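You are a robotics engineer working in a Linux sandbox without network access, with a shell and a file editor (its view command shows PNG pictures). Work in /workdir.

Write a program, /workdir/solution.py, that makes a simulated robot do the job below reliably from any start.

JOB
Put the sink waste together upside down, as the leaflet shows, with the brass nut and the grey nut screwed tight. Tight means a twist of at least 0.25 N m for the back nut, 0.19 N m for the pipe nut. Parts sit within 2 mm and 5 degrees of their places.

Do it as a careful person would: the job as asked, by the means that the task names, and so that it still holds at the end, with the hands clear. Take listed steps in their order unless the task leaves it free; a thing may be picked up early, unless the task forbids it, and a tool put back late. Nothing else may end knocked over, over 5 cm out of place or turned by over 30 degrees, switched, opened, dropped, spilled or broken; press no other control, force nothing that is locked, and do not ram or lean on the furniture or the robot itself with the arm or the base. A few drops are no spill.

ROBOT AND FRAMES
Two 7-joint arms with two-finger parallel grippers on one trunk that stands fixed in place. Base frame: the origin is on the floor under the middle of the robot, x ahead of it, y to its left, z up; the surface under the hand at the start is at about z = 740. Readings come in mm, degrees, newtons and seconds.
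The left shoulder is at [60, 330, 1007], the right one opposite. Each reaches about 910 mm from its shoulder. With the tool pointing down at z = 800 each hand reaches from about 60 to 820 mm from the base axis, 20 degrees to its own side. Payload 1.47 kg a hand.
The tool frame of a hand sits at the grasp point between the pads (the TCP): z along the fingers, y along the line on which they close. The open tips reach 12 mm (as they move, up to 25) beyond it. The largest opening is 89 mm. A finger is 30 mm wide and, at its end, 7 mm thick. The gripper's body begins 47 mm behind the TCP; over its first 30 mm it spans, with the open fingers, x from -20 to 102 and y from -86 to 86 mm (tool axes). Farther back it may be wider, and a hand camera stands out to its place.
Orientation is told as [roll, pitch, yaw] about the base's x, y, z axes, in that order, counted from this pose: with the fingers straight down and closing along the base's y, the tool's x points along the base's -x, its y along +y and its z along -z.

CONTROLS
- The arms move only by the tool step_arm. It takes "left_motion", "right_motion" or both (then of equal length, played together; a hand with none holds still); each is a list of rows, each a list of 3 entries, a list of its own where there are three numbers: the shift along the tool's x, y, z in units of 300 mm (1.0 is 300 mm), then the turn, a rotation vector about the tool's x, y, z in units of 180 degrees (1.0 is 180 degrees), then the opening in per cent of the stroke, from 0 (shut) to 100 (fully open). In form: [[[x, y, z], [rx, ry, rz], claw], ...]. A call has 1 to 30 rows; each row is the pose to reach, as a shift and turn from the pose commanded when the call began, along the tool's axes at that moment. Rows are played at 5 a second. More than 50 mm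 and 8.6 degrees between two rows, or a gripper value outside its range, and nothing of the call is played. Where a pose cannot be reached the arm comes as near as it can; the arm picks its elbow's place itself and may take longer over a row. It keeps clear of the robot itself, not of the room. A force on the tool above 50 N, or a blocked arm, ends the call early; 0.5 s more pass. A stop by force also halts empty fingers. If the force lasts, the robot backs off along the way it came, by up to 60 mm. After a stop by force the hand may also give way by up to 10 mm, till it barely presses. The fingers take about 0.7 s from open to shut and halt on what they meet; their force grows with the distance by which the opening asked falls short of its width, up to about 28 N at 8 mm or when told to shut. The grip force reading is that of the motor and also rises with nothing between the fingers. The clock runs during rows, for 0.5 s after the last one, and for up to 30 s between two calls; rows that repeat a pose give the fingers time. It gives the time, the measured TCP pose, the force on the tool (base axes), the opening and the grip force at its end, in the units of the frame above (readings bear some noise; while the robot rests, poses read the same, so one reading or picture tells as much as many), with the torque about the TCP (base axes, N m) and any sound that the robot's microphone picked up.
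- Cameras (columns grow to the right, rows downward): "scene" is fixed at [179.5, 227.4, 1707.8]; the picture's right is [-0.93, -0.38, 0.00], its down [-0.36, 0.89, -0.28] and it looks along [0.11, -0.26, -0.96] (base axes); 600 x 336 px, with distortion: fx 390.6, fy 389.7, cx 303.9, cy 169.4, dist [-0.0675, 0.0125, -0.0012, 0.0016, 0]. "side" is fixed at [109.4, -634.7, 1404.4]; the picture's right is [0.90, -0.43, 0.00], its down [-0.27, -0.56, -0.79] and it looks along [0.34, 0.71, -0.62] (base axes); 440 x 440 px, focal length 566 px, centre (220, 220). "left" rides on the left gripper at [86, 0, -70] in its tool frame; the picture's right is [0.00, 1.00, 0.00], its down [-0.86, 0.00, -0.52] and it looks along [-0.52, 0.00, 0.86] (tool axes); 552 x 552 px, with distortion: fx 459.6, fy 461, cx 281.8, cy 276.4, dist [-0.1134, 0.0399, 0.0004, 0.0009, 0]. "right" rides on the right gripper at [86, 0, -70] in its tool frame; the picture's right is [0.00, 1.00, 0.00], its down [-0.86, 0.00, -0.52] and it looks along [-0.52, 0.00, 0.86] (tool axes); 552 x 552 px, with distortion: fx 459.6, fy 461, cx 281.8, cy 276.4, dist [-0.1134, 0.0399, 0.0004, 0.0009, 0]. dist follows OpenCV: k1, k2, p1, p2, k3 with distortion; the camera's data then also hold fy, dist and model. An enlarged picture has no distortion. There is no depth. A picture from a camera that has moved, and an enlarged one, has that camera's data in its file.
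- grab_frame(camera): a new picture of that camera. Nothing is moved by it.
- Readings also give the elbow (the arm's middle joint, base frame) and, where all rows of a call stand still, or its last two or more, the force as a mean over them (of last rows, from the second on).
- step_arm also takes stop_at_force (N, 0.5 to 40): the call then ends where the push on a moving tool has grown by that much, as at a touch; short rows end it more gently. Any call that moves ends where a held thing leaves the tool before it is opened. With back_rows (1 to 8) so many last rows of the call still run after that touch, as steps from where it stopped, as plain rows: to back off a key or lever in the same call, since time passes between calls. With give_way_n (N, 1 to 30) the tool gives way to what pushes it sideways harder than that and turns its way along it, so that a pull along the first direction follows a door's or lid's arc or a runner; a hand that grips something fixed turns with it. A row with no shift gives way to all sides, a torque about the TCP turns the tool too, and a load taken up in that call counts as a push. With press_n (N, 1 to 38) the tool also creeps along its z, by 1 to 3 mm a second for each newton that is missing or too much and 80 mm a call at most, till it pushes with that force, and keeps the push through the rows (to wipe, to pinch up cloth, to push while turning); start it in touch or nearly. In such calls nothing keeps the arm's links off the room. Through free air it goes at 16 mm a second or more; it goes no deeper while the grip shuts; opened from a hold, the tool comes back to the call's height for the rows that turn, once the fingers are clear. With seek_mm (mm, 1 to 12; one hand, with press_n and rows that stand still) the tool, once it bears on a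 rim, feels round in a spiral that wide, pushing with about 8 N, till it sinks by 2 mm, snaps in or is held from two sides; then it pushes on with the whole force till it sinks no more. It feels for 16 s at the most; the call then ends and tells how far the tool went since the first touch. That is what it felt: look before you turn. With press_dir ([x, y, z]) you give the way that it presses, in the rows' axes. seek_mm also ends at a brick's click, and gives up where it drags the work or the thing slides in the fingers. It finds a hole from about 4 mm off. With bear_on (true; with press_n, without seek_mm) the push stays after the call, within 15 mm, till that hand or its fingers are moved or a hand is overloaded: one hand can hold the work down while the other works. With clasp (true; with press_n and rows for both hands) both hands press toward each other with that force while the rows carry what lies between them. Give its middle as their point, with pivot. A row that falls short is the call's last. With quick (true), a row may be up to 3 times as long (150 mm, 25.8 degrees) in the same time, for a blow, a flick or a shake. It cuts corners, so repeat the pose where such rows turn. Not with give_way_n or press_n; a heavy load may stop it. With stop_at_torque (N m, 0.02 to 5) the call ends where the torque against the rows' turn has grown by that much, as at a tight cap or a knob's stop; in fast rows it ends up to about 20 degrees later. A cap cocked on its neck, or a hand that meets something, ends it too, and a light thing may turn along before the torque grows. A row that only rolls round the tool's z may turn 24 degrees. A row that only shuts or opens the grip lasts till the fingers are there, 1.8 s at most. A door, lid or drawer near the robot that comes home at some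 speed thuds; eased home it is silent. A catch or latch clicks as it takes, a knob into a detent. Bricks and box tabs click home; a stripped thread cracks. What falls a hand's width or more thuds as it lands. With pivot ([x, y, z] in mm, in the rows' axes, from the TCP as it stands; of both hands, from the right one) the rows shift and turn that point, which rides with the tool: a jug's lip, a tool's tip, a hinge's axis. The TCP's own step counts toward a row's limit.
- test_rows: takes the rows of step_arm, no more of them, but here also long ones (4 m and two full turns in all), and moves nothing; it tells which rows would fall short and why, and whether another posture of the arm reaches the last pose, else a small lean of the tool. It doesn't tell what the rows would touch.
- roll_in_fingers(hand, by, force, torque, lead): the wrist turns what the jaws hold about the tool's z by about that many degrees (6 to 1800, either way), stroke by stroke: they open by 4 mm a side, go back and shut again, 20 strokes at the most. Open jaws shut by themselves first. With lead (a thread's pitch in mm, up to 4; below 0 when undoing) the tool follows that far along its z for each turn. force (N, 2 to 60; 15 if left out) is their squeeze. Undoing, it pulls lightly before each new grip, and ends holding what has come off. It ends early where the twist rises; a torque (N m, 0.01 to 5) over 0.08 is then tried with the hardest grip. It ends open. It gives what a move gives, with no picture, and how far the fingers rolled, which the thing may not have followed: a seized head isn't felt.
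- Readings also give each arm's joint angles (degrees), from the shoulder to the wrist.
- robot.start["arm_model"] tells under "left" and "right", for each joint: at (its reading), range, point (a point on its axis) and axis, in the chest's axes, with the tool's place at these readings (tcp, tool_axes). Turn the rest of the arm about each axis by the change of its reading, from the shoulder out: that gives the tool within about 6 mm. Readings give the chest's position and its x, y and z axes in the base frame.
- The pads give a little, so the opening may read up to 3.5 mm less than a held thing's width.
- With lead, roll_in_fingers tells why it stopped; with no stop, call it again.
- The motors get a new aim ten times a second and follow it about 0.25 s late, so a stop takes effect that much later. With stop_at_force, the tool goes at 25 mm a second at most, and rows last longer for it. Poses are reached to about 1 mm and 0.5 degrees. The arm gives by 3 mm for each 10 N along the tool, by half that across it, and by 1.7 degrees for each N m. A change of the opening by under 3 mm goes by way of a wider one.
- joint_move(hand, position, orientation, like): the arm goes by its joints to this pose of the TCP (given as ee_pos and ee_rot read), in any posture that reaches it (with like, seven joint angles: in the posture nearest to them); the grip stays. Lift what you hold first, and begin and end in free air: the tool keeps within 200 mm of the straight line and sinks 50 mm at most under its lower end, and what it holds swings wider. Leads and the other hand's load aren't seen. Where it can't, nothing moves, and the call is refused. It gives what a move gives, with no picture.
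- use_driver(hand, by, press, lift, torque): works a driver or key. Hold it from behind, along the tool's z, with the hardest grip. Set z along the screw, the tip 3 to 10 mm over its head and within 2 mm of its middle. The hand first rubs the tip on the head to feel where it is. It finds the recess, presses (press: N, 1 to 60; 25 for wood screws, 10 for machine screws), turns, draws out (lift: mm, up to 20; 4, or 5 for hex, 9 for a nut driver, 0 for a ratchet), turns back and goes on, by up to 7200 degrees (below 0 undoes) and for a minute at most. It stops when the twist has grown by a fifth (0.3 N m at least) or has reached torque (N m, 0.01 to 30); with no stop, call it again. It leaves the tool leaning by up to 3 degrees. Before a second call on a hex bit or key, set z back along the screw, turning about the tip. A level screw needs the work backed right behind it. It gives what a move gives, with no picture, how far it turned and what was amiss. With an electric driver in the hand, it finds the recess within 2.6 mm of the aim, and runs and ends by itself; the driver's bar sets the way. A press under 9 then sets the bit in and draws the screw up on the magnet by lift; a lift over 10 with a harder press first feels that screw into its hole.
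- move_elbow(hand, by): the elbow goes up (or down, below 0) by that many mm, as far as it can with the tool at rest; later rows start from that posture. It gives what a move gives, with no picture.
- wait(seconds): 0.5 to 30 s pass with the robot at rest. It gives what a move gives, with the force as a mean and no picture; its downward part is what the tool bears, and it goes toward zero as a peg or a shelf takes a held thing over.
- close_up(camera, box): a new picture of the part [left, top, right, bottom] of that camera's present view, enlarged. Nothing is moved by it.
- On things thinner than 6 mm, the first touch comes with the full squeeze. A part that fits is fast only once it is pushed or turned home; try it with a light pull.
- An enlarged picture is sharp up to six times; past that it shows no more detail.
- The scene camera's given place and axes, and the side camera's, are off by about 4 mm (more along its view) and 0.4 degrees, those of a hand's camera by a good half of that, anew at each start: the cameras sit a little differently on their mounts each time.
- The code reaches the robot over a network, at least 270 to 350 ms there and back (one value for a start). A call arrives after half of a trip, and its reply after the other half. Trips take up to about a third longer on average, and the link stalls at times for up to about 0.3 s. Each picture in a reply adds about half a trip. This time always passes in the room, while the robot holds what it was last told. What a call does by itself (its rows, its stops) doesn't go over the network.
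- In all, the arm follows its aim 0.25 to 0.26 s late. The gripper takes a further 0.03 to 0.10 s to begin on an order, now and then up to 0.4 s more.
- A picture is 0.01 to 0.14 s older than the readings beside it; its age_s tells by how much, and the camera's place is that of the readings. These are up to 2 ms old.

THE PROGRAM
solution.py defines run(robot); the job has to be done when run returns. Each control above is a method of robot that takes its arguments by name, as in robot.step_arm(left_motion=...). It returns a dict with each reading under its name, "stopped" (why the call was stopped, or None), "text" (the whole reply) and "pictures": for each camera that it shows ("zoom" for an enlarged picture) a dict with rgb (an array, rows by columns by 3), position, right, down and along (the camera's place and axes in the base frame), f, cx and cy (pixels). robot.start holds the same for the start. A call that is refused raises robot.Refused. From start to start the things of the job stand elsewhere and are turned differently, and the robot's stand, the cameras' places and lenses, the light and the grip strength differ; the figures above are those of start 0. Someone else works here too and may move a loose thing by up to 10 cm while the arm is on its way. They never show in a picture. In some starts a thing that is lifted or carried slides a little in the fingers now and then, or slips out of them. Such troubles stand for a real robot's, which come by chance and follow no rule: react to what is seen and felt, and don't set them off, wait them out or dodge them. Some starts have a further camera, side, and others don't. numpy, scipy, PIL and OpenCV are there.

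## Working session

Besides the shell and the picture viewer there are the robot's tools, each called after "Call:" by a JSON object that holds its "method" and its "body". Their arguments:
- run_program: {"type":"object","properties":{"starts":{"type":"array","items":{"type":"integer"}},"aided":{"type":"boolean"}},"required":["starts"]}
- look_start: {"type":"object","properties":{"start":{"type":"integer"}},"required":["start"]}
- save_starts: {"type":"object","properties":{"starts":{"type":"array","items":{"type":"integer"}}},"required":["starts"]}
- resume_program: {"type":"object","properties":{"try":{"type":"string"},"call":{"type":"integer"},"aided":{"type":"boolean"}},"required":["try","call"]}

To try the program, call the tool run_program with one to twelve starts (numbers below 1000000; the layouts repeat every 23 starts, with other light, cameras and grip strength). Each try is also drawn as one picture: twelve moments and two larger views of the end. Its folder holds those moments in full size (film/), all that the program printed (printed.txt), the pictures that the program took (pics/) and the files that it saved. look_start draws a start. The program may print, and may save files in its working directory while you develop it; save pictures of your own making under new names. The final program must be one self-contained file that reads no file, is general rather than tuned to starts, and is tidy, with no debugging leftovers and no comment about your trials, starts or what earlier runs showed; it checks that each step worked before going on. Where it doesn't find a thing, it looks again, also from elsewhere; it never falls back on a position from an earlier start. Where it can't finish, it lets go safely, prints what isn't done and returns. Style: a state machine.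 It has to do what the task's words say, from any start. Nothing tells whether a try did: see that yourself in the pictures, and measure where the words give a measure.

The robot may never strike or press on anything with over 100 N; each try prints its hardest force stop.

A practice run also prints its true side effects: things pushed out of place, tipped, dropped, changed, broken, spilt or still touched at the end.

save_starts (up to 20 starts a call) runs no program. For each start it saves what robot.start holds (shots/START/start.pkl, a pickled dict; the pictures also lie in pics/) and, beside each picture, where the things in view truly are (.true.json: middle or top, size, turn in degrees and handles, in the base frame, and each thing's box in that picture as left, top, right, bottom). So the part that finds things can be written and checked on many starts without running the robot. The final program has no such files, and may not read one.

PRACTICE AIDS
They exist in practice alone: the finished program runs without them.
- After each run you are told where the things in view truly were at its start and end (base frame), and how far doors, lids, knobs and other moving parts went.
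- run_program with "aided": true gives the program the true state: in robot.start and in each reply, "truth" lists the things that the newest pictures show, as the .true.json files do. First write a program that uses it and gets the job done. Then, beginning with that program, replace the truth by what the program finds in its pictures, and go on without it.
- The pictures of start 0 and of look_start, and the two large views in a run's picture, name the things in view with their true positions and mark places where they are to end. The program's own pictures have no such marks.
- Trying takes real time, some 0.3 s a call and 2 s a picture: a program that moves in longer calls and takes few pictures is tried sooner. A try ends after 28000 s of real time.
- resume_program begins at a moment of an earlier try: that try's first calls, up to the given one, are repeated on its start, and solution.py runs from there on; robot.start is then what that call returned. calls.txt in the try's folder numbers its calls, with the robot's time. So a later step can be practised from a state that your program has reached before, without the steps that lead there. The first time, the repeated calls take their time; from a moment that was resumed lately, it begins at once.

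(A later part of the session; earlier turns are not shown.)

```bash
cd /workdir && sed -n 300,580p src/f_job.py
```

```text
                if sighting.score > (SEEN if np.linalg.norm(shift) < 20 else CLEAR - 0.02 * self.setbacks):
                    room.move_stack(sighting.pose.p)
                    if self.grip:
                        return self.align
                    return self.check if self.part in room.stack + room.missing[:1] else self.choose
        raise Trouble('the stack is not to be seen')

    # ---- putting a part on

    def approach(self):
        """Brings the open hand over the part and looks whether it still lies as planned."""
        part, room = self.part, self.room
        planned = room.poses[part]
        choice = self.plan.pick(self.arms, part)
        rise = part.highest(planned) + 22 - choice.tool.to_world(hand_skin(part.opening))[:, 2].min()
        self.travel(choice.arm, choice.tool.shifted(UP * rise), part.opening)
        sighting = refine(self.arm.look(part.points(planned)), part, planned, room.others(part))
        if sighting.score < CLEAR:
            sighting = best([sighting, self.spot_anyhow(self.arm.look(), part)])
        if sighting.score < SEEN:
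            del room.poses[part]
            return self.again(self.find_part)
        room.note(part, sighting.pose)
        pose = room.poses[part]
        self.tool = Pose(pose.p, swing(planned.z, pose.z) @ planned.R) @ planned.inverse() @ choice.tool
        changed = np.linalg.norm(part.middle(pose) - part.middle(planned)) > 5 or angle_between(pose.z, planned.z) > 6
        if changed or room.crowding(self.tool, part.gaps, [part]) > choice.cost + 3:
            return self.again(self.approach)
        return self.grasp

    def grasp(self):
        arm, part = self.arm, self.part
        short = self.lower(self.tool, arm.pose.p[2] - self.tool.p[2] - 14, force=6, step=5)
        if short > 2.5:
            raise Trouble(f'the hand met something over the {part.name}')
        arm.follow([arm.aim.shifted(UP * 0.8 * bool(short)), 0])
        if not self.holds(part):
            raise Trouble(f'the fingers did not close on the {part.name}')
        self.grip = self.room.poses.pop(part).inverse() @ arm.pose
        return self.align

    def align(self):
        """Holds the part over the stack and measures the two against each other in one picture."""
        arm, part, room, anchor = self.arm, self.part, self.room, self.room.anchor
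        fittings = self.plan.fittings(arm, part, self.grip)
        if not fittings:
            return self.set_down
        self.carry(self.plan.hover(self.plan.nearest(fittings), part, self.grip))
        expected = arm.pose @ self.grip.inverse()
        view = arm.look(np.vstack([part.points(expected), anchor.points(room.poses[anchor])]), margin=8)
        held = self.see_held(view, expected)
        self.grip = held.inverse() @ view.hand
        sighting = self.see_stacked(anchor, view=view, held=[(part, held)])
        if sighting.score < SEEN:
            raise Trouble('the stack is not where it was')
        shift = anchor.top(sighting.pose) - room.mouth
        room.move_stack(room.mouth + shift)
        if max(np.linalg.norm(shift), np.linalg.norm(held.p - expected.p), angle_between(held.z, UP)) > 5:
            return self.again(self.align)
        self.tool = Pose(room.mouth + UP * shift[2], swing(held.z, UP) @ held.R) @ self.grip
        return self.insert

    def see_held(self, view, expected):
        """The pose of the part in the fingers, where it may have slid or swung, or be the wrong way up."""
        part = self.part
        sighting = refine(view, part, expected)
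        if sighting.score < CLEAR:
            touch = view.hand.to_world(UP * (tip_reach(part.width) - 5))
            poses = [expected.turned(view.hand.R[:, 1] * angle, touch).shifted(view.hand.R @ [x, 0, z])
                     for angle in (0, -14, 14, -28, 28) for x in (-7, 0, 7) for z in (-6, 0, 6, 12)]
            poses += [part.centred(part.middle(expected), -expected.z)] * (part not in WASHERS)
            sighting = best([sighting, best_of(view, part, poses)])
        if sighting.score < SEEN:
            raise Trouble(f'the {part.name} is not to be seen in the fingers')
        if part is PIPE:
            unswung = best_of(view, part, [expected], freedom=RISING)
            sighting = unswung if unswung.score > sighting.score - 0.05 else sighting
        return Pose(sighting.pose.p, swing(expected.z, sighting.pose.z) @ expected.R)

    def insert(self):
        """Lowers the part to where it is let go; if it meets a rim, feels round for the way in."""
        arm, part, room = self.arm, self.part, self.room
        least, most = part.drop
        depth = room.mouth[2] - room.landing(part).p[2]
        lift = min(self.plan.lift(part, self.grip), most) if least else -2
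        target, allowed = self.tool.shifted(UP * (lift - depth)), 8 if least else most + 0.5 - lift
        force = 7 if least else 12
        short = self.lower(target, depth - lift + 4, force, step=2.5)
        if short > allowed and self.holds(part):
            short = self.lower(arm.pose.shifted(-UP * short), short + 1, force, step=2.5)
        if short > allowed and self.holds(part):
            arm.seek()
        if not self.holds(part):
            raise Trouble(f'the {part.name} has left the fingers')
        if arm.pose.p[2] - target.p[2] > allowed:
            raise Trouble(f'the {part.name} sticks on its way down')
        room.move_stack(room.foot + arm.pose.p - target.p)
        self.let_go()
        return self.check

    def check(self):
        """Looks whether the part has come down to its place."""
        part, room = self.part, self.room
        self.face_stack(part)
        if part in room.stack:
            return self.check_nut
        sighting, landing = self.see_landed(part), room.landing(part)
        if sighting.score < SEEN:
            if part in room.poses and np.linalg.norm(flat(room.poses[part].p - room.foot)) < 30:
                del room.poses[part]
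                raise Trouble(f'the {part.name} is not on the stack')
            return self.choose
        off = part.middle(sighting.pose) - part.middle(landing)
        askew = angle_between(sighting.pose.z, UP) > (2.5 if part is CONE else 6)
        if askew or np.linalg.norm(flat(off)) > 5 or abs(off[2]) > 3:
            room.note(part, sighting.pose)
            return self.again(self.shake_down if part is CONE and np.linalg.norm(off) < 14 else self.approach)
        room.poses[part] = landing
        room.stack.append(part)
        room.move_stack(part.middle(sighting.pose))
        return self.advance()

    def shake_down(self):
        """Lifts the trap nut a little and lowers it again, which rights a cone seal that is wedged inside."""
        self.surround(TRAP_NUT, self.plan.pick(self.arms, TRAP_NUT))
        low = self.arm.aim
        self.arm.follow([0, *(low.shifted(UP * rise) for rise in (2, 4, 6, 6, 4, 2, 0, -1, -1)), TRAP_NUT.opening])
        return self.check

    def set_down(self):
        """Puts the held part on the board, to take it anew. One that was on its head is tipped over by that."""
        choice = self.plan.free_spot(self.arms, self.arm, self.part, self.grip)
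        self.carry(choice.tool.shifted(UP * HOVER))
        self.lower(choice.tool.shifted(-UP), 12, force=5, step=3)
        self.let_go()
        del self.room.poses[self.part]
        return self.again(self.choose)

    # ---- screwing a nut on

    def reach_nut(self):
        """Closes the hand on the nut, at the start of a stroke."""
        choice, self.sweep = self.plan.stroke(self.arms, self.part)
        self.surround(self.part, choice)
        self.take_nut([])
        return self.screw

    def arc(self, pose, first, last, step):
        """The hand's poses on its way clockwise round the stack, from one angle to another."""
        angles = np.linspace(first, last, int(abs(last - first) / step) + 2)[1:]
        return [pose.turned(-UP * angle, self.room.foot) for angle in angles]

    def turned(self):
        """How far the hand has turned clockwise since the start of the stroke."""
        return (azimuth(self.tool.R[:, 1]) - azimuth(self.arm.pose.R[:, 1]) + 30) % 360 - 30

    def take_nut(self, way):
        """At the end of the way, grips the nut with a light push that keeps the waste from turning along."""
        if self.arm.follow([*way, 0, self.arm.pushing(self.tool, LIGHT_PUSH)], quick=True) or not self.holds(self.part):
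            raise Trouble(f'the fingers did not close on the {self.part.name}')

    def turn_nut(self, angle, step, push, torque):
        """Turns the hand clockwise while it pushes down; tells whether the twist grew to that torque."""
        poses = [self.arm.pushing(pose, push) for pose in self.arc(self.tool, 0, angle, step)]
        return 'torque' in self.arm.follow(poses, 0, stop_at_torque=torque)

    def swing_back(self):
        """Lets go of the nut, notes how far it has gone down, and takes it anew at the start of the stroke."""
        arm, nut, room, turned = self.arm, self.part, self.room, self.turned()
        sunk = UP * min(THREADS[nut].lead * turned / 360, room.poses[nut].p[2] - room.foot[2] - nut.seat)
        room.poses[nut], self.tool = room.poses[nut].shifted(-sunk), self.tool.shifted(-sunk)
        end = self.tool.turned(-UP * turned, room.foot).at_height(arm.pose.p[2])
        self.take_nut([end, end, nut.opening, *self.arc(self.tool, turned, 0, 16), self.tool, self.tool])

    def screw(self):
        """Runs the nut down, stroke by stroke, until the wrist has felt its seat twice running."""
        nut, room, stops = self.part, self.room, []
        turns = (room.poses[nut].p[2] - room.foot[2] - nut.seat) / THREADS[nut].lead + 1.5
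        while stops[-2:] != [True, True] and stops.count(False) * self.sweep < turns * 360:
            stops.append(self.turn_nut(self.sweep, 8.3, LIGHT_PUSH, 0.1))
            self.swing_back()
        return self.tighten

    def tread(self):
        """Sets the fingertips on top of the pipe nut, beside the pipe: they would slide down its sides."""
        arm, axes, gap = self.arm, self.tool.R, PIPE.width + 5
        top = self.room.foot + UP * (PIPE_NUT.seat + PIPE_NUT.height)
        top = Pose(top - axes @ [-15, 0, tip_reach(gap)], axes)
        arm.follow([self.tool, self.tool, PIPE_NUT.opening, top.shifted(UP * 9), top.shifted(UP * 9), gap], 2)
        arm.settle(1)
        if not 2 < self.lower(top.shifted(-UP * 5), 10, force=5, step=2) < 9:
            raise Trouble('the fingertips do not land on the pipe nut')
        self.tool = top.at_height(arm.pose.p[2])

    def bear_down(self):
        """Presses the stack on the board, so that the waste does not turn along. Gives the push that this takes."""
        arm, wanted = self.arm, THREADS[self.part].press
        push = 0.85 * wanted
        for _ in range(4):
            self.pass_through([arm.pushing(self.tool, push)], step=8, rest=3)
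            sunk, felt = self.tool.p[2] - arm.pose.p[2], arm.read('mean force')[2]
            self.tool, push = self.tool.shifted(-UP * sunk), push - sunk / YIELD_DOWN
            if abs(felt - wanted) < 2 or push > MOST_PUSH - 2:
                break
            push = min(push * wanted / max(felt, 0.7 * wanted), MOST_PUSH)
        return push

    def twist(self, angle, factor):
        """Turns the pressed nut slowly, and tells whether it stood so many times its twist."""
        torque = factor * THREADS[self.part].twist
        stood = self.turn_nut(angle, 3, self.bear_down(), torque) or self.arm.read('wrist_torque')[2] > torque + 0.05
        self.tool = self.tool.turned(-UP * self.turned(), self.room.foot)
        self.arm.move(self.tool, step=10)
        return stood

    def tighten(self):
        """Turns the nut hard, and then tries whether it stands its twist."""
        if self.part is PIPE_NUT:
            self.tread()
        self.twist(min(self.sweep - 15, 30), 2)
        if self.twist(15, 1.25):
            self.tight.append(self.part)
        self.arm.move(self.tool, self.tool.shifted(UP * 3), opening=self.part.opening)
        return self.check

    def check_nut(self):
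        """Looks how far down its thread the nut is."""
        nut, room, tight = self.part, self.room, self.part in self.tight
        self.tight = [other for other in self.tight if other is not nut]
        sighting = self.see_stacked(nut)
        if sighting.score < SEEN:
            raise Trouble(f'the {nut.name} is not to be seen on the stack')
        room.move_stack(sighting.pose.p)
        height = np.clip(sighting.pose.p[2] - room.foot[2], nut.seat, THREADS[nut].start)
        if tight and height < nut.seat + 4:
            room.poses[nut] = Pose.along(room.foot + UP * nut.seat)
            self.tight.append(nut)
            return self.advance()
        room.poses[nut] = Pose.along(room.foot + UP * height)
        return self.again(self.reach_nut)

    # ---- the end, and troubles

    def finish(self):
        self.travel(self.arm, self.arm.home)
        print('The sink waste is put together, and both nuts are tight.')

    def recover(self):
        """Sees what the hand still holds, and goes on from what is then the case."""
        arm = self.arm
        if self.grip and not self.holds(self.part):
            self.room.last_seen[self.part], self.grip = arm.pose @ self.grip.inverse(), None
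        if self.grip and self.setbacks % 3 == 0:
            return self.set_down
        if arm.opening == 0 and not self.grip:
            arm.open(self.part.opening)
        return self.find_stack if self.room.board and self.room.missing else self.choose

    def give_up(self):
        """Sets down what the hand holds, takes the hand away and tells what is left to do."""
        try:
            self.repeats = 0
            if self.recover() and self.grip:
                self.set_down()
            self.travel(self.arm, self.arm.home)
        except Trouble as trouble:
            print('Setback:', trouble)
        undone = [f'the {part.name} is not on' for part in self.room.missing]
        undone += [f'the {nut.name} is not tight' for nut in THREADS if nut not in self.tight]
        print('Not done:', '; '.join(undone or ['the hand is not parked']))


def run(robot):
    Job(robot).run()
```

```bash
cd /workdir && cat dev/dbg.py dev/exp_drop.py dev/build.sh dev/show.py dev/vl.py dev/brief.sh; ls runs | tail -40
```

```text
# ---- debug layer
import time as _time, pickle as _pickle
np.set_printoptions(precision=1,suppress=True,linewidth=220)
_call=Link.call
_D={'n':0,'truth':{},'views':0,'depth':0}
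CAP=1700
class _Cap(BaseException): pass
def _brief(s):
    import re
    s=re.sub(r'stopped in row (\d+) \(\w+ hand\): ',r'STOP\1 ',s); s=re.sub('; the commanded pose.*','',s)
    return s.replace('the torque grew by the amount asked','TORQUE').replace('the force on the tool changed by as much as was asked','TOUCH')
def call(self,control,**kw):
    if self.readings['t']>CAP: raise _Cap()
    st=_call(self,control,**kw); r=self.readings
    h=kw.get('hand') or ('left' if 'left_motion' in kw else 'right' if 'right_motion' in kw else None)
    if h is None: return st
    n=len(kw.get(h+'_motion',[]))
    print(f"      {h[0]} {control[:5]}{n} t{r['t']}",r[h+'_ee_pos'],r[h+'_ee_rot'],'F',r.get(h+'_mean force',r[h+'_contact_force']),'T',r[h+'_wrist_torque'],'g',r[h+'_finger_gap'],r[h+'_grasp_force'],'q',[int(q) for q in r[h+'_joint angles']],_brief(r['stopped'] or ''),[l for l in r['text'].split('\n') if not l.startswith(('left_','right_','chest','t:','stopped')) and 'joints allow' not in l and 'stops so far' not in l] or '',' '.join(f'{k[-6:]}={v:.2f}' for k,v in kw.items() if k in ('press_n','seek_mm','stop_at_torque','stop_at_force')),flush=True)
    return st
Link.call=call
_look=Arm.look
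def look(self,*a,**k):
    v=_look(self,*a,**k); _D['views']+=1; v.number=_D['views']
    try: _pickle.dump(dict(rgb=cv2.imencode('.png',v.rgb)[1],camera=tuple(v.camera),hand=tuple(v.hand),fingers=v.fingers,focal=v.focal,centre=v.centre,distortion=v.distortion,truth=dict(_D['truth'])),open(f'v{v.number:03d}.pkl','wb'))
    except Exception as e: print('no save',e)
    return v
Arm.look=look
def _wrapfit(name):
    f=globals()[name]
    def g(view,part,*a,**k):
        _D['depth']+=1; s=f(view,part,*a,**k); _D['depth']-=1
        if _D['depth']==0 and k.get('rounds')!=1:
            t=_D['truth'].get(part.name); m=part.middle(s.pose) if s.pose else None
            print(f"    SEE v{getattr(view,'number',0)} {part.name} {s.score:.2f}",m,s.pose and 'tilt %.1f'%angle_between(s.pose.z,UP),('err %s tilt %s'%(m-t['centre'],t.get('tilt'))) if t and s.pose else '',flush=True)
            try: _pickle.dump((part.name,s.pose and tuple(s.pose),[(p.name,tuple(q)) for p,q in (a[1] if len(a)>1 else [])],[tuple(q) for q in (a[0] if isinstance(a[0],list) else [a[0]])]),open(f"v{view.number:03d}.fit",'ab'))
            except Exception as e: pass
        return s
    globals()[name]=g
_wrapfit('refine'); _wrapfit('best_of')
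def _wrapstate(name):
    f=getattr(Job,name)
    def g(self,*a,**k):
        print(f"STATE {name} {self.part and self.part.name} t{self.link.readings['t']} cpu{_time.process_time():.0f}",flush=True); return f(self,*a,**k)
    setattr(Job,name,g)
for _n in 'clear_view find_waste calibrate find_leaflet survey find_part approach grasp align insert check set_down find_stack reach_nut screw tighten check_nut shake_down inspect finish recover give_up turn_over'.split():
    if hasattr(Job,_n): _wrapstate(_n)
_sm=solve_mount
def solve_mount(s):
    r=_sm(s); print('    MOUNT',len(s),r[0].p,rotvec(r[0].R)*10,r[1],'miss %.2f'%r[2]); return r
class _Spy:
    def __init__(self,robot): self.r=robot
    def __getattr__(self,n):
        f=getattr(self.r,n)
        if n not in ('grab_frame','close_up'): return f
        def g(**k):
            r=f(**k); _D['truth']={t['name']:t for t in r.get('truth',[])}; return r
        return g
def _setup(job): pass
#EXP
def run(robot):
    job=Job(_Spy(robot)); _setup(job)
    try: job.run()
    except _Cap: print('TIME CAP')
    print(' '*2500); print('END t',job.link.readings['t'],'stack',len(job.room.stack),'tight',len(job.tight))

CAP=1900
def _setup(job):
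    rng=np.random.default_rng(int(abs(job.link.readings['left_ee_pos'][0]*1000+job.link.readings['right_ee_pos'][1]*77)))
    _D['rng']=rng; k=rng.permutation(8)
    _D['drop']=[PARTS[1+i] for i in k[:3]]
    _D['flip']=[p for p in (PARTS[1+i] for i in k[3:]) if p not in (RUBBER,FIBRE,PIPE)]
    _D['flips']=0
    print('EXP drops',[p.name for p in _D['drop']],'flips',[p.name for p in _D['flip']])
_carry=Job.carry
def _cr(self,target):
    arm,part=self.arm,self.part
    if part in _D['drop']:
        _D['drop'].remove(part)
        way=self.plan.low_route(arm,target,np.vstack([hand_skin(part.width),part.points(self.grip.inverse())]))
        rows=sum((a.towards(b,30,8) for a,b in zip([arm.aim]+way,way)),[])
        k=int(_D['rng'].integers(2,len(rows)+1))
        arm.follow(rows[:k]); print('EXP DROP',part.name,'row',k,'of',len(rows),'height %.0f'%(part.lowest(arm.pose@self.grip.inverse())-748))
        arm.follow([part.opening],1); arm.follow([0],1)
        raise Trouble('dropped on purpose')
    return _carry(self,target)
Job.carry=_cr
_approach=Job.approach
def _ap(self):
    part,room=self.part,self.room; pose=room.poses[part]
    if part in _D['flip'] and _D['flips']<1 and pose.z[2]>0.999 and np.linalg.norm(flat(pose.p-room.foot))>40:
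        _D['flip'].remove(part)
        pose=pose.at_height(room.foot[2] if pose.p[2]>room.table+4 else room.table)
        room.poses[part]=part.centred(part.middle(pose),-UP)
        try: choice=self.plan.pick(self.arms,part)
        except Trouble:
            print('EXP no way to flip',part.name); room.poses[part]=pose; return _approach(self)
        print('EXP FLIP',part.name); _D['flips']+=1
        self.travel(choice.arm,choice.tool.shifted(UP*45),part.opening); self.tool=choice.tool; self.grasp()
        return self.set_down
    return _approach(self)
Job.approach=_ap
cd /workdir
if [ "$1" = clean ]; then cat src/*.py > solution.py
elif [ -n "$1" ]; then (cat src/*.py; sed -e "/^#EXP/r $1" dev/dbg.py) > solution.py
else cat src/*.py dev/dbg.py > solution.py; fi
python -m py_compile solution.py && wc -l solution.py
import sys
exec(open('/workdir/dev/vl.py').read())
ims=[]
for a in sys.argv[2:]:
    run,n=a.split(':'); v=loadv(run,int(n))
    items=[(BYNAME[f[0]],Pose(*f[1])) for f in v.fits if f[1] is not None]
    raw=v.rgb.copy(); im=raw.copy()
    for part,pose in items:
        pts=part.sketch(pose,v.eye)[0]; pts=pts[v.shows(pts)]
        for x,y in v.project(pts): cv2.circle(im,(int(round(x)),int(round(y))),1,(0,255,0),-1)
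    both=np.vstack([cv2.resize(raw,(480,480),interpolation=cv2.INTER_AREA),cv2.resize(im,(480,480),interpolation=cv2.INTER_AREA)])
    cv2.putText(both,a,(5,20),0,0.6,(255,255,0),2); ims.append(both)
cv2.imwrite(sys.argv[1],np.hstack(ims)[...,::-1])
import glob,pickle,time,sys
exec(''.join(open(f).read() for f in sorted(glob.glob('/workdir/src/[a-f]_*.py'))))
exec(open('/workdir/dev/ov.py').read())
np.set_printoptions(precision=1,suppress=True,linewidth=200)
BYNAME={p.name:p for p in PARTS}
def loadv(run,n):
    d=pickle.load(open(f'/workdir/runs/{run}/v{n:03d}.pkl','rb')); v=View.__new__(View)
    v.rgb=cv2.imdecode(d['rgb'],1); v.tones=np.sqrt(v.rgb.astype(np.float32)+4)*16
    v.camera=Pose(*d['camera']); v.hand=Pose(*d['hand']); v.fingers=d['fingers']; v.focal=d['focal']; v.centre=d['centre']; v.distortion=d['distortion']; v.plans={}
    v.truth=d['truth']; v.fits=[]
    try:
        f=open(f'/workdir/runs/{run}/v{n:03d}.fit','rb')
        while True: v.fits.append(pickle.load(f))
    except Exception: pass
    return v
def true_pose(v,part): return part.centred(np.array(v.truth[part.name]['centre'],float),UP)
# brief.sh run  : states, setbacks, experiments
grep -v "^      [lr] \|^ *$" runs/$1/printed.txt | awk '/STATE approach/{on=1} on||/EXP/' | cut -c1-${2:-150}
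030_start75
031_start75
032_start83
032_start89
033_start100
033_start101
033_start102
033_start103
033_start104
033_start105
033_start106
033_start107
033_start96
033_start97
033_start98
033_start99
034_start108
034_start109
034_start110
034_start111
034_start112
034_start113
034_start114
034_start115
034_start116
034_start117
034_start118
034_start119
035_start120
035_start121
035_start122
035_start123
035_start124
035_start125
035_start126
035_start127
035_start128
035_start129
035_start130
035_start137
```

```bash
cd /workdir && sh dev/brief.sh 035_start120 | sed -n 1,80p; python dev/show.py view/a.png 035_start120:41 035_start123:39
```

```text
EXP drops ['trap nut', 'back nut', 'rubber washer'] flips ['cone seal', 'collar seal', 'pipe nut']
STATE approach rubber washer t151.9 cpu64
    SEE v37 rubber washer 0.83 [429.7 176.  758.1] tilt 0.2 err [-0.3  1.   0.1] tilt 0
STATE grasp rubber washer t165.1 cpu67
STATE align rubber washer t171.2 cpu67
EXP DROP rubber washer row 13 of 15 height 64
Setback: dropped on purpose
STATE recover rubber washer t178.7 cpu67
STATE find_stack rubber washer t180.8 cpu67
    SEE v39 sink waste 0.21 [378.1  -8.7 770.4] tilt 0.0 err [ 7.1 -7.7 -0.6] tilt 0
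    SEE v39 sink waste 0.21 [378.2  -8.8 770.8] tilt 0.0 err [ 7.2 -7.8 -0.2] tilt 0
    SEE v39 sink waste 0.16 [386.8 -10.  771.6] tilt 0.0 err [15.8 -9.   0.6] tilt 0
    SEE v39 sink waste 0.16 [387.   -9.6 770.8] tilt 0.0 err [16.  -8.6 -0.2] tilt 0
    SEE v39 sink waste 0.22 [381.9  -2.2 768.7] tilt 0.0 err [10.9 -1.2 -2.3] tilt 0
    SEE v39 sink waste 0.22 [382.2  -2.1 770.8] tilt 0.0 err [11.2 -1.1 -0.2] tilt 0
    SEE v39 sink waste 0.29 [374.5  -2.1 772.4] tilt 0.0 err [ 3.5 -1.1  1.4] tilt 0
    SEE v39 sink waste 0.28 [374.5  -2.  770.8] tilt 0.0 err [ 3.5 -1.  -0.2] tilt 0
    SEE v39 sink waste 0.23 [373.7  -9.1 768.8] tilt 0.0 err [ 2.7 -8.1 -2.2] tilt 0
    SEE v39 sink waste 0.22 [373.9  -9.2 770.8] tilt 0.0 err [ 2.9 -8.2 -0.2] tilt 0
    SEE v39 sink waste 0.17 [377.4 -15.9 769.7] tilt 0.0 err [  6.4 -14.9  -1.3] tilt 0
    SEE v39 sink waste 0.18 [377.4 -15.9 770.8] tilt 0.0 err [  6.4 -14.9  -0.2] tilt 0
    SEE v39 sink waste 0.17 [382.6 -15.6 770.8] tilt 0.0 err [ 11.6 -14.6  -0.2] tilt 0
    SEE v39 sink waste 0.17 [382.7 -15.5 770.8] tilt 0.0 err [ 11.7 -14.5  -0.2] tilt 0
    SEE v40 sink waste 0.62 [370.5  -1.  771.7] tilt 0.0 err [-0.5 -0.   0.7] tilt 0
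STATE check rubber washer t186.6 cpu70
    SEE v41 rubber washer 0.31 [370.4   0.6 773.7] tilt 5.1 err [  3.4 -16.4  -6.3] tilt 55
STATE find_part rubber washer t195.2 cpu70
    SEE v45 rubber washer 0.43 [358.3   1.5 752. ] tilt 31.7 err [ -8.7 -15.5 -28. ] tilt 55
    SEE v47 rubber washer 0.53 [362.3   5.9 740.2] tilt 23.7 err [ -4.7 -11.1 -39.8] tilt 55
    SEE v49 rubber washer 0.49 [379.3   4.7 741.3] tilt 23.8 err [ 12.3 -12.3 -38.7] tilt 55
Setback: the rubber washer is not to be seen
STATE recover rubber washer t231.5 cpu86
STATE find_stack rubber washer t231.5 cpu86
    SEE v53 sink waste 0.60 [370.5  -1.  771.6] tilt 0.0 err [-0.5  0.   0.6] tilt 0
    SEE v53 sink waste 0.60 [370.5  -0.9 770.8] tilt 0.0 err [-0.5  0.1 -0.2] tilt 0
    SEE v53 sink waste 0.30 [374.5  -1.  772.3] tilt 0.0 err [ 3.5 -0.   1.3] tilt 0
    SEE v53 sink waste 0.29 [374.6  -0.9 770.8] tilt 0.0 err [ 3.6  0.1 -0.2] tilt 0
    SEE v53 sink waste 0.24 [374.9   5.5 769.7] tilt 0.0 err [ 3.9  6.5 -1.3] tilt 0
    SEE v53 sink waste 0.24 [375.    5.4 770.8] tilt 0.0 err [ 4.   6.4 -0.2] tilt 0
    SEE v53 sink waste 0.26 [366.6   4.8 769.1] tilt 0.0 err [-4.4  5.8 -1.9] tilt 0
    SEE v53 sink waste 0.26 [366.4   4.5 770.8] tilt 0.0 err [-4.6  5.5 -0.2] tilt 0
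    SEE v53 sink waste 0.25 [365.1  -0.8 768.6] tilt 0.0 err [-5.9  0.2 -2.4] tilt 0
    SEE v53 sink waste 0.24 [364.4  -0.6 770.8] tilt 0.0 err [-6.6  0.4 -0.2] tilt 0
    SEE v53 sink waste 0.28 [368.7  -4.8 767.3] tilt 0.0 err [-2.3 -3.8 -3.7] tilt 0
    SEE v53 sink waste 0.27 [369.1  -4.9 770.8] tilt 0.0 err [-1.9 -3.9 -0.2] tilt 0
    SEE v53 sink waste 0.26 [372.2  -4.9 769. ] tilt 0.0 err [ 1.2 -3.9 -2. ] tilt 0
    SEE v53 sink waste 0.24 [372.4  -5.3 770.8] tilt 0.0 err [ 1.4 -4.3 -0.2] tilt 0
STATE check rubber washer t235.9 cpu88
    SEE v54 rubber washer 0.19 [370.5  -8.2 761. ] tilt 0.5 err [  3.5 -25.2 -19. ] tilt 55
STATE survey rubber washer t243.3 cpu89
    SEE v56 fibre washer 0.83 [335.  175.5 757.6] tilt 1.2 err [-0.   0.5 -0.4] tilt 0
    SEE v57 back nut 0.78 [380.   85.5 756. ] tilt 1.9 err [-0.   0.5  1. ] tilt 0
    SEE v58 collar seal 0.81 [296.2   6.  754.8] tilt 0.8 err [ 0.2  0.  -0.2] tilt 0
    SEE v60 tail pipe 0.24 [488.4 221.7 801.1] tilt 6.6 err [259.4 330.7  14.1] tilt 0
    SEE v62 rubber washer 0.50 [364.1   4.9 739.4] tilt 28.9 err [ -2.9 -12.1 -40.6] tilt 55
    SEE v63 trap nut 0.26 [484.4 -95.8 765.4] tilt 14.2 err [68.4 89.2  7.4] tilt 0
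    SEE v64 pipe nut 0.83 [483.9 -96.  762.3] tilt 17.8 err [-0.1  1.   2.3] tilt 18
    SEE v65 tail pipe 0.30 [ 567.  -157.9  795.5] tilt 6.6 err [338.  -48.9   8.5] tilt 0
    SEE v66 tail pipe 0.31 [544.3 -29.  795.9] tilt 24.4 err [315.3  80.    8.9] tilt 0
    SEE v67 tail pipe 0.26 [263.8 -43.2 766.4] tilt 92.3 err [ 34.8  65.8 -20.6] tilt 0
    SEE v69 cone seal 0.90 [ 269.5 -197.3  753.6] tilt 15.4 err [0.5 0.7 1.6] tilt 16
    SEE v70 tail pipe 0.78 [ 228.7 -108.7  787.2] tilt 0.2 err [-0.3  0.3  0.2] tilt 0
    SEE v72 trap nut 0.79 [ 415.3 -184.5  759.5] tilt 0.6 err [-0.7  0.5  1.5] tilt 0
STATE find_part rubber washer t328.4 cpu145
    SEE v79 rubber washer 0.64 [378.1   5.2 737.4] tilt 20.1 err [ 11.1 -11.8 -42.6] tilt 55
    SEE v82 rubber washer 0.24 [489.5 -97.4 749.9] tilt 18.6 err [ 122.5 -114.4  -30.1] tilt 55
Setback: the rubber washer is not to be seen
STATE recover rubber washer t364.2 cpu158
STATE find_stack rubber washer t364.2 cpu158
    SEE v84 sink waste 0.62 [370.7  -1.1 771.1] tilt 0.0 err [-0.3 -0.1  0.1] tilt 0
STATE check rubber washer t370.7 cpu159
    SEE v85 rubber washer 0.26 [373.2   0.9 764.2] tilt 7.9 err [  6.2 -16.1 -15.8] tilt 55
STATE survey rubber washer t376.3 cpu160
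    SEE v87 fibre washer 0.82 [334.8 175.3 757.8] tilt 1.5 err [-0.2  0.3 -0.2] tilt 0
    SEE v88 back nut 0.77 [379.9  85.3 755.9] tilt 2.0 err [-0.1  0.3  0.9] tilt 0
    SEE v89 collar seal 0.81 [296.    5.8 755. ] tilt 0.5 err [ 0.  -0.2  0. ] tilt 0
    SEE v90 rubber washer 0.57 [379.4  -1.5 746.1] tilt 26.4 err [ 12.4 -18.5 -33.9] tilt 55
    SEE v92 tail pipe 0.28 [217.1 194.6 749.7] tilt 87.4 err [-11.9 303.6 -37.3] tilt 0
    SEE v94 trap nut 0.31 [487.1 -97.3 766.7] tilt 28.2 err [71.1 87.7  8.7] tilt 0
    SEE v95 pipe nut 0.83 [484.1 -95.8 762.9] tilt 17.8 err [0.1 1.2 2.9] tilt 18
```

View /workdir/view/a.png

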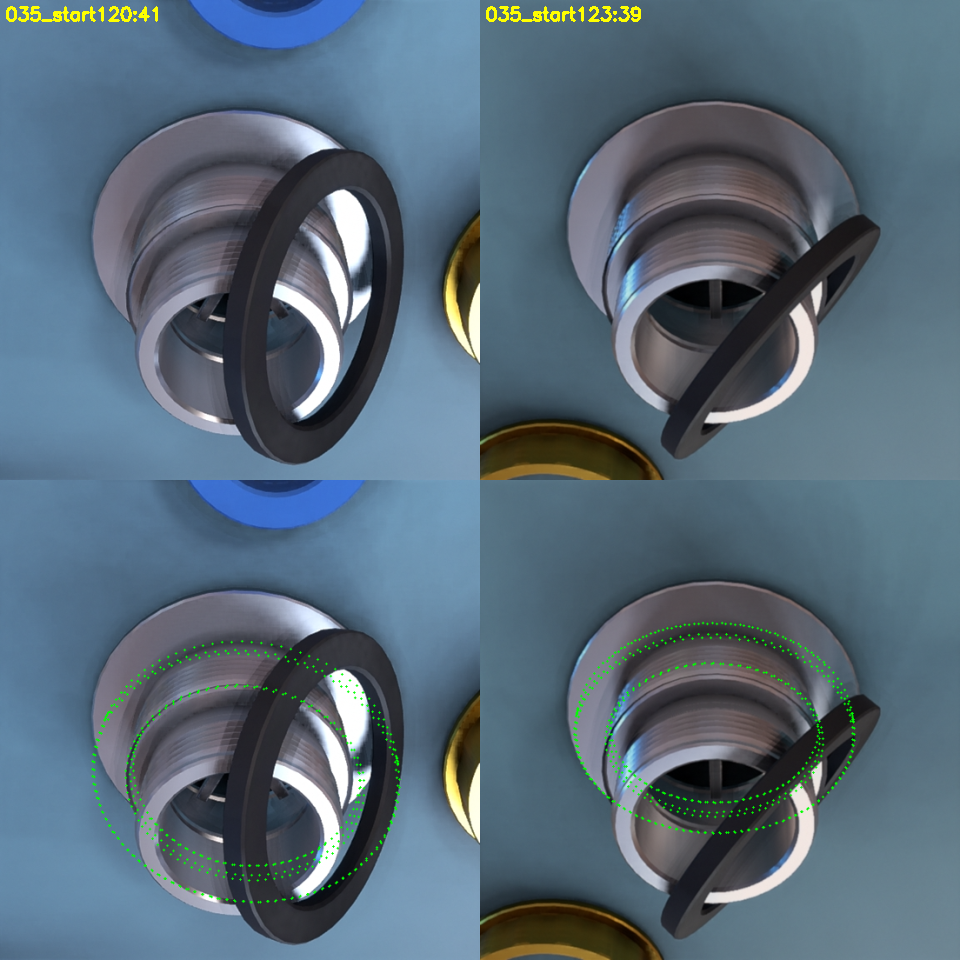

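```bash
cd /workdir && for s in 126 128; do echo == $s; sh dev/brief.sh 035_start$s | grep -v "SEE.*sink waste 0.[123]" | awk '/EXP/{on=1} on' | sed -n 1,110p | cut -c1-170; done
```

```text
== 126
EXP drops ['back nut', 'rubber washer', 'tail pipe'] flips ['collar seal', 'cone seal', 'trap nut', 'pipe nut']
STATE approach rubber washer t152.7 cpu69
    SEE v37 rubber washer 0.74 [479.7 224.3 758.1] tilt 0.1 err [-0.3 -0.7  0.1] tilt 0
STATE grasp rubber washer t168.1 cpu71
STATE align rubber washer t174.3 cpu71
EXP DROP rubber washer row 6 of 15 height 32
Setback: dropped on purpose
STATE recover rubber washer t180.6 cpu72
STATE find_stack rubber washer t182.6 cpu72
    SEE v39 sink waste 0.65 [429.   39.5 771.7] tilt 0.0 err [-1.  -0.5  0.7] tilt 0
STATE check rubber washer t186.7 cpu73
    SEE v40 rubber washer 0.11 [427.7  39.2 758. ] tilt 11.7 err [ -34.3 -120.8   -4. ] tilt 21
STATE find_part rubber washer t193.6 cpu74
    SEE v42 rubber washer 0.73 [461.6 158.9 761.2] tilt 20.2 err [-0.4 -1.1 -0.8] tilt 21
STATE approach rubber washer t198.3 cpu76
    SEE v43 rubber washer 0.70 [462.2 159.8 762.6] tilt 20.8 err [ 0.2 -0.2  0.6] tilt 21
STATE grasp rubber washer t218.3 cpu81
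STATE align rubber washer t225.5 cpu81
    SEE v44 rubber washer 0.53 [441.8  32.9 812.1] tilt 0.6 err [-0.2 -0.1  0.1] tilt 1
    SEE v44 rubber washer 0.53 [441.8  32.9 812.1] tilt 0.6 err [-0.2 -0.1  0.1] tilt 1
    SEE v44 sink waste 0.78 [429.9  40.2 771.4] tilt 0.0 err [-0.1  0.2  0.4] tilt 0
STATE insert rubber washer t229.6 cpu86
STATE check rubber washer t242.8 cpu86
    SEE v45 rubber washer 0.68 [431.3  39.6 753.8] tilt 0.3 err [ 0.3 -0.4  0.8] tilt 0
STATE approach fibre washer t245.9 cpu87
    SEE v46 fibre washer 0.81 [384.8 224.9 758.4] tilt 0.1 err [-0.2 -0.1  0.4] tilt 0
STATE grasp fibre washer t259.8 cpu89
STATE align fibre washer t266.2 cpu89
    SEE v47 fibre washer 0.82 [439.1  53.6 813.9] tilt 0.2 err [ 0.1 -0.4  0.9] tilt 0
    SEE v47 sink waste 0.73 [430.   40.  771.4] tilt 0.0 err [ 0.  -0.   0.4] tilt 0
STATE insert fibre washer t270.5 cpu90
STATE check fibre washer t279.6 cpu90
    SEE v48 fibre washer 0.83 [430.4  39.8 758.4] tilt 0.2 err [-0.6 -0.2  0.4] tilt 0
STATE approach back nut t282.5 cpu91
    SEE v49 back nut 0.74 [474.6 137.4 756.6] tilt 0.2 err [-0.4  0.4  1.6] tilt 0
STATE grasp back nut t292.8 cpu93
STATE align back nut t299.3 cpu93
EXP DROP back nut row 12 of 12 height 63
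Setback: dropped on purpose
STATE recover back nut t306.6 cpu94
STATE find_stack back nut t308.7 cpu94
    SEE v51 sink waste 0.48 [429.9  39.9 770.4] tilt 0.0 err [-0.1 -0.1 -0.6] tilt 0
    SEE v51 sink waste 0.44 [429.9  40.  771. ] tilt 0.0 err [-0.1 -0.   0. ] tilt 0
    SEE v51 sink waste 0.00 None None 
    SEE v51 sink waste 0.00 None None 
    SEE v51 sink waste 0.00 None None 
    SEE v51 sink waste 0.00 None None 
STATE check back nut t312.2 cpu96
    SEE v52 back nut 0.20 [428.7  43.3 773.5] tilt 5.0 err [ -0.3 -23.7  -6.5] tilt 58
STATE find_part back nut t317.8 cpu97
    SEE v56 back nut 0.39 [425.1  49.6 751.6] tilt 22.1 err [ -3.9 -17.4 -28.4] tilt 58
    SEE v58 back nut 0.30 [428.3  68.3 783. ] tilt 100.9 err [-0.7  1.3  3. ] tilt 58
    SEE v60 back nut 0.53 [432.8  42.1 746.6] tilt 14.2 err [  3.8 -24.9 -33.4] tilt 58
    SEE v61 back nut 0.33 [432.5  71.4 772.5] tilt 97.2 err [ 3.5  4.4 -7.5] tilt 58
Setback: the back nut is not to be seen
STATE recover back nut t380.9 cpu140
STATE find_stack back nut t380.9 cpu140
    SEE v65 sink waste 0.44 [430.   39.8 770.7] tilt 0.0 err [ 0.  -0.2 -0.3] tilt 0
    SEE v65 sink waste 0.44 [430.   39.8 771. ] tilt 0.0 err [ 0.  -0.2  0. ] tilt 0
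STATE check back nut t388.6 cpu143
    SEE v66 back nut 0.17 [429.1  43.5 773.4] tilt 5.1 err [  0.1 -23.5  -6.6] tilt 58
STATE survey back nut t394.5 cpu143
    SEE v68 trap nut 0.36 [356.8 143.9 772.7] tilt 14.1 err [ 67.8 236.9  22.7] tilt 0
    SEE v69 pipe nut 0.84 [356.8 143.3 763.1] tilt 0.5 err [-0.2  0.3  2.1] tilt 0
    SEE v70 tail pipe 0.27 [398.8 284.6 793.9] tilt 19.6 err [-25.2 415.6  -1.1] tilt 0
    SEE v72 tail pipe 0.30 [417.4 283.7 799. ] tilt 13.9 err [ -6.6 414.7   4. ] tilt 0
    SEE v74 collar seal 0.84 [305.4  11.7 748.1] tilt 0.2 err [-0.6 -0.3  1.1] tilt 0
    SEE v75 cone seal 0.87 [ 533.  -166.1  755.5] tilt 21.5 err [-1.   0.9  1.5] tilt 22
    SEE v77 trap nut 0.76 [288.5 -92.6 751.5] tilt 1.1 err [-0.5  0.4  1.5] tilt 0
    SEE v78 tail pipe 0.28 [263.4 -25.9 758.8] tilt 92.4 err [-160.6  105.1  -36.2] tilt 0
    SEE v80 tail pipe 0.86 [ 423.6 -130.9  795.3] tilt 0.1 err [-0.4  0.1  0.3] tilt 0
STATE find_part back nut t459.4 cpu187
    SEE v83 back nut 0.32 [429.5  63.8 776.7] tilt 67.8 err [ 0.5 -3.2 -3.3] tilt 58
    SEE v84 back nut 0.25 [429.9  38.6 754. ] tilt 177.5 err [  0.9 -28.4 -26. ] tilt 58
    SEE v86 back nut 0.52 [431.1  52.7 747.1] tilt 170.4 err [  2.1 -14.3 -32.9] tilt 58
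    SEE v89 back nut 0.51 [427.   43.9 752.6] tilt 6.4 err [ -2.  -23.1 -27.4] tilt 58
    SEE v90 back nut 0.30 [428.3  68.2 783.6] tilt 101.5 err [-0.7  1.2  3.6] tilt 58
    SEE v91 back nut 0.47 [426.5  37.7 745.8] tilt 168.1 err [ -2.5 -29.3 -34.2] tilt 58
Setback: the back nut is not to be seen
STATE recover back nut t519.6 cpu228
STATE find_stack back nut t519.6 cpu228
    SEE v96 sink waste 0.43 [429.9  39.7 771.6] tilt 0.0 err [-0.1 -0.3  0.6] tilt 0
    SEE v96 sink waste 0.43 [429.8  39.6 771. ] tilt 0.0 err [-0.2 -0.4  0. ] tilt 0
    SEE v96 sink waste 0.00 None None 
    SEE v96 sink waste 0.00 None None 
    SEE v96 sink waste 0.00 None None 
    SEE v96 sink waste 0.00 None None 
    SEE v96 sink waste 0.00 None None 
    SEE v96 sink waste 0.00 None None 
STATE check back nut t527.2 cpu230
    SEE v97 back nut 0.14 [429.9  42.1 771.3] tilt 3.4 err [  0.9 -24.9  -8.7] tilt 58
STATE survey back nut t533.1 cpu230
    SEE v99 trap nut 0.35 [356.8 142.9 769.6] tilt 16.0 err [ 67.8 235.9  19.6] tilt 0
    SEE v100 pipe nut 0.83 [356.8 143.3 763.4] tilt 0.5 err [-0.2  0.3  2.4] tilt 0
    SEE v102 tail pipe 0.33 [624.6 138.9 794.2] tilt 16.6 err [200.6 269.9  -0.8] tilt 0
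    SEE v103 tail pipe 0.26 [545.3 220.2 772.4] tilt 95.5 err [121.3 351.2 -22.6] tilt 0
    SEE v105 back nut 0.47 [428.9  44.1 753.8] tilt 15.0 err [ -0.1 -22.9 -26.2] tilt 58
    SEE v106 collar seal 0.84 [305.2  11.9 747.9] tilt 0.4 err [-0.8 -0.1  0.9] tilt 0
    SEE v107 tail pipe 0.29 [ 431.4 -111.4  797.8] tilt 29.7 err [ 7.4 19.6  2.8] tilt 0
    SEE v108 tail pipe 0.30 [573.1 -19.7 777.2] tilt 95.5 err [149.1 111.3 -17.8] tilt 0
    SEE v109 tail pipe 0.28 [319.   79.5 773. ] tilt 89.1 err [-105.   210.5  -22. ] tilt 0
    SEE v111 back nut 0.54 [432.6  44.5 749.9] tilt 19.6 err [  3.6 -22.5 -30.1] tilt 58
    SEE v112 trap nut 0.75 [288.5 -91.9 752. ] tilt 0.5 err [-0.5  1.1  2. ] tilt 0
    SEE v113 tail pipe 0.26 [263.2  70.8 757.8] tilt 84.8 err [-160.8  201.8  -37.2] tilt 0
    SEE v115 tail pipe 0.86 [ 423.6 -130.7  795.7] tilt 0.2 err [-0.4  0.3  0.7] tilt 0
    SEE v117 cone seal 0.87 [ 532.7 -166.6  755.2] tilt 21.4 err [-1.3  0.4  1.2] tilt 22
STATE find_part back nut t613.4 cpu283
    SEE v119 back nut 0.64 [431.1  43.4 745.7] tilt 15.7 err [  2.1 -23.6 -34.3] tilt 58
    SEE v120 back nut 0.32 [429.2  61.2 754.5] tilt 146.4 err [  0.2  -5.8 -25.5] tilt 58
STATE approach back nut t619.3 cpu291
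== 128
EXP drops ['fibre washer', 'back nut', 'collar seal'] flips ['pipe nut', 'cone seal', 'trap nut']
STATE approach rubber washer t144.3 cpu61
    SEE v37 rubber washer 0.86 [429.2 174.7 757.8] tilt 0.1 err [-0.8 -0.3 -0.2] tilt 0
STATE grasp rubber washer t157.3 cpu63
STATE align rubber washer t163.6 cpu63
    SEE v38 rubber washer 0.84 [368.3 -20.  815.6] tilt 0.5 err [-0.7  0.  -0.4] tilt 1
    SEE v38 sink waste 0.73 [379.4 -10.  770.4] tilt 0.0 err [-0.6  0.  -0.6] tilt 0
STATE insert rubber washer t169.5 cpu64
STATE check rubber washer t178.6 cpu64
    SEE v39 rubber washer 0.78 [378.8  -9.6 752.4] tilt 0.2 err [-0.2  0.4 -0.6] tilt 0
STATE approach fibre washer t183.2 cpu65
    SEE v40 fibre washer 0.80 [334.9 175.1 758.7] tilt 0.1 err [-0.1  0.1  0.7] tilt 0
STATE grasp fibre washer t198.8 cpu67
STATE align fibre washer t204.8 cpu67
EXP DROP fibre washer row 7 of 14 height 31
Setback: dropped on purpose
STATE recover fibre washer t211.0 cpu68
STATE find_stack fibre washer t213.0 cpu68
    SEE v42 sink waste 0.71 [380.   -9.8 771.4] tilt 0.0 err [0.  0.2 0.4] tilt 0
STATE check fibre washer t219.4 cpu69
    SEE v43 fibre washer 0.00 None None 
STATE find_part fibre washer t224.9 cpu69
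    SEE v45 fibre washer 0.79 [355.4 101.9 751.2] tilt 1.7 err [-0.6 -0.1  1.2] tilt 0
STATE approach fibre washer t230.7 cpu71
    SEE v46 fibre washer 0.82 [355.5 101.6 750.5] tilt 0.2 err [-0.5 -0.4  0.5] tilt 0
STATE grasp fibre washer t243.0 cpu73
STATE align fibre washer t248.9 cpu73
    SEE v47 fibre washer 0.83 [380.3   6.1 816.8] tilt 0.2 err [0.3 0.1 0.8] tilt 0
    SEE v47 sink waste 0.74 [380.1  -9.6 771.6] tilt 0.0 err [0.1 0.4 0.6] tilt 0
STATE insert fibre washer t252.8 cpu73
STATE check fibre washer t264.5 cpu73
    SEE v48 fibre washer 0.80 [381.8 -10.5 758.7] tilt 0.3 err [-0.2  0.5  0.7] tilt 0
STATE approach back nut t268.8 cpu74
    SEE v49 back nut 0.00 None None 
STATE find_part back nut t279.3 cpu81
    SEE v52 back nut 0.82 [341.8  85.6 756.9] tilt 2.1 err [-0.2  0.6  1.9] tilt 0
STATE approach back nut t291.5 cpu86
    SEE v53 back nut 0.75 [341.3  86.1 757.2] tilt 0.2 err [-0.7  1.1  2.2] tilt 0
STATE grasp back nut t305.5 cpu88
STATE align back nut t311.6 cpu88
EXP DROP back nut row 3 of 12 height 33
Setback: dropped on purpose
STATE recover back nut t317.4 cpu89
STATE find_stack back nut t319.6 cpu89
    SEE v55 sink waste 0.75 [381.5 -10.7 771.4] tilt 0.0 err [-0.5  0.3  0.4] tilt 0
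STATE check back nut t323.6 cpu90
    SEE v56 back nut 0.00 None None 
STATE find_part back nut t327.6 cpu90
    SEE v58 back nut 0.75 [342.2  86.5 758.1] tilt 1.1 err [0.2 0.5 3.1] tilt 0
    SEE v59 back nut 0.65 [341.8  86.6 744.4] tilt 171.6 err [ -0.2   0.6 -10.6] tilt 0
STATE approach back nut t330.4 cpu95
    SEE v60 back nut 0.74 [341.4  86.6 756.9] tilt 0.2 err [-0.6  0.6  1.9] tilt 0
STATE grasp back nut t345.6 cpu98
STATE align back nut t351.5 cpu98
    SEE v61 back nut 0.68 [374.6   0.9 818. ] tilt 0.6 err [-0.4 -0.1  1. ] tilt 0
    SEE v61 sink waste 0.79 [381.3 -11.  771.6] tilt 0.0 err [-0.7 -0.   0.6] tilt 0
STATE insert back nut t355.4 cpu99
STATE check back nut t364.3 cpu99
    SEE v62 back nut 0.68 [382.6  -8.7 777.4] tilt 0.9 err [-0.4  0.3  0.4] tilt 0
STATE reach_nut back nut t367.7 cpu100
    SEE v63 sink waste 0.75 [382.9  -8.9 771.6] tilt 0.0 err [-0.1  0.1  0.6] tilt 0
STATE screw back nut t380.4 cpu101
STATE tighten back nut t486.6 cpu102
STATE check back nut t503.1 cpu102
STATE check_nut back nut t507.5 cpu102
    SEE v64 back nut 0.73 [382.7  -8.  768.8] tilt 0.0 err [-0.3  1.   1.8] tilt 0
STATE approach collar seal t507.5 cpu102
    SEE v65 collar seal 0.85 [239.5  38.1 747.8] tilt 0.2 err [-0.5  0.1  0.8] tilt 0
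STATE grasp collar seal t519.3 cpu106
STATE align collar seal t525.3 cpu106
EXP DROP collar seal row 12 of 15 height 65
Setback: dropped on purpose
STATE recover collar seal t532.2 cpu106
STATE find_stack collar seal t534.2 cpu106
    SEE v67 back nut 0.82 [383.2  -8.4 769.6] tilt 0.0 err [0.2 0.6 2.6] tilt 0
STATE check collar seal t540.1 cpu107
    SEE v68 collar seal 0.00 None None 
STATE find_part collar seal t545.5 cpu108
    SEE v70 collar seal 0.69 [306.7 -10.  747.6] tilt 5.8 err [-1.3 -0.  -7.4] tilt 180
    SEE v71 collar seal 0.83 [307.5 -10.  756.1] tilt 179.1 err [-0.5 -0.   1.1] tilt 180
STATE approach collar seal t548.1 cpu112
    SEE v72 collar seal 0.79 [307.4 -10.  755.5] tilt 179.0 err [-0.6 -0.   0.5] tilt 180
STATE grasp collar seal t566.9 cpu114
Setback: the fingers did not close on the collar seal
STATE recover collar seal t573.2 cpu114
STATE find_stack collar seal t575.2 cpu114
    SEE v74 back nut 0.77 [383.3  -8.9 769.8] tilt 0.0 err [0.3 0.1 2.8] tilt 0
STATE check collar seal t582.0 cpu114
    SEE v75 collar seal 0.00 None None 
STATE approach collar seal t586.0 cpu115
    SEE v76 collar seal 0.80 [307.6  -9.8 755.8] tilt 179.1 err [-0.4  0.2  0.8] tilt 180
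STATE grasp collar seal t597.5 cpu116
Setback: the fingers did not close on the collar seal
STATE recover collar seal t603.8 cpu116
STATE find_stack collar seal t605.4 cpu116
    SEE v78 back nut 0.80 [383.6  -9.  770.2] tilt 0.0 err [-0.4  0.   3.2] tilt 0
STATE check collar seal t611.6 cpu117
    SEE v79 collar seal 0.00 None None 
STATE approach collar seal t616.6 cpu117
    SEE v80 collar seal 0.80 [307.7  -9.5 755.7] tilt 179.1 err [-0.3  0.5  0.7] tilt 180
STATE grasp collar seal t628.1 cpu119
STATE align collar seal t634.5 cpu119
STATE set_down collar seal t634.5 cpu119
STATE find_part collar seal t647.9 cpu119
    SEE v82 collar seal 0.80 [370.2  98.8 755.4] tilt 3.6 err [ 0.2 -0.2  0.4] tilt 0
    SEE v83 collar seal 0.51 [370.   98.4 762.3] tilt 178.9 err [ 0.  -0.6  7.3] tilt 0
STATE approach collar seal t654.7 cpu124
    SEE v84 collar seal 0.83 [370.2  98.7 756.2] tilt 0.1 err [ 0.2 -0.3  1.2] tilt 0
STATE grasp collar seal t669.6 cpu126
STATE align collar seal t675.9 cpu126
```

```bash
cd /workdir && grep -h "Setback" runs/035_start1*/printed.txt | cut -c1-330 | sort | uniq -c | sort -rn | head -30
```

```text
     45 Setback: joint_move was refused: it found no way there; nothing moved
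     26 Setback: dropped on purpose
     12 Setback: the rubber washer is not to be seen
     10 Setback: there is no way to take the fibre washer
      9 Setback: there is no way to take the rubber washer
      9 Setback: the rubber washer is not on the stack
      8 Setback: there is no way to take the pipe nut
      4 Setback: the left arm does not get to its place
      3 Setback: the right arm does not get to its place
      2 Setback: the fingers did not close on the collar seal
      2 Setback: the back nut is not to be seen
      1 Setback: there is no way to take the back nut
      1 Setback: the tail pipe sticks on its way down
      1 Setback: the fingers did not close on the pipe nut
      1 Setback: the back nut is not on the stack
```

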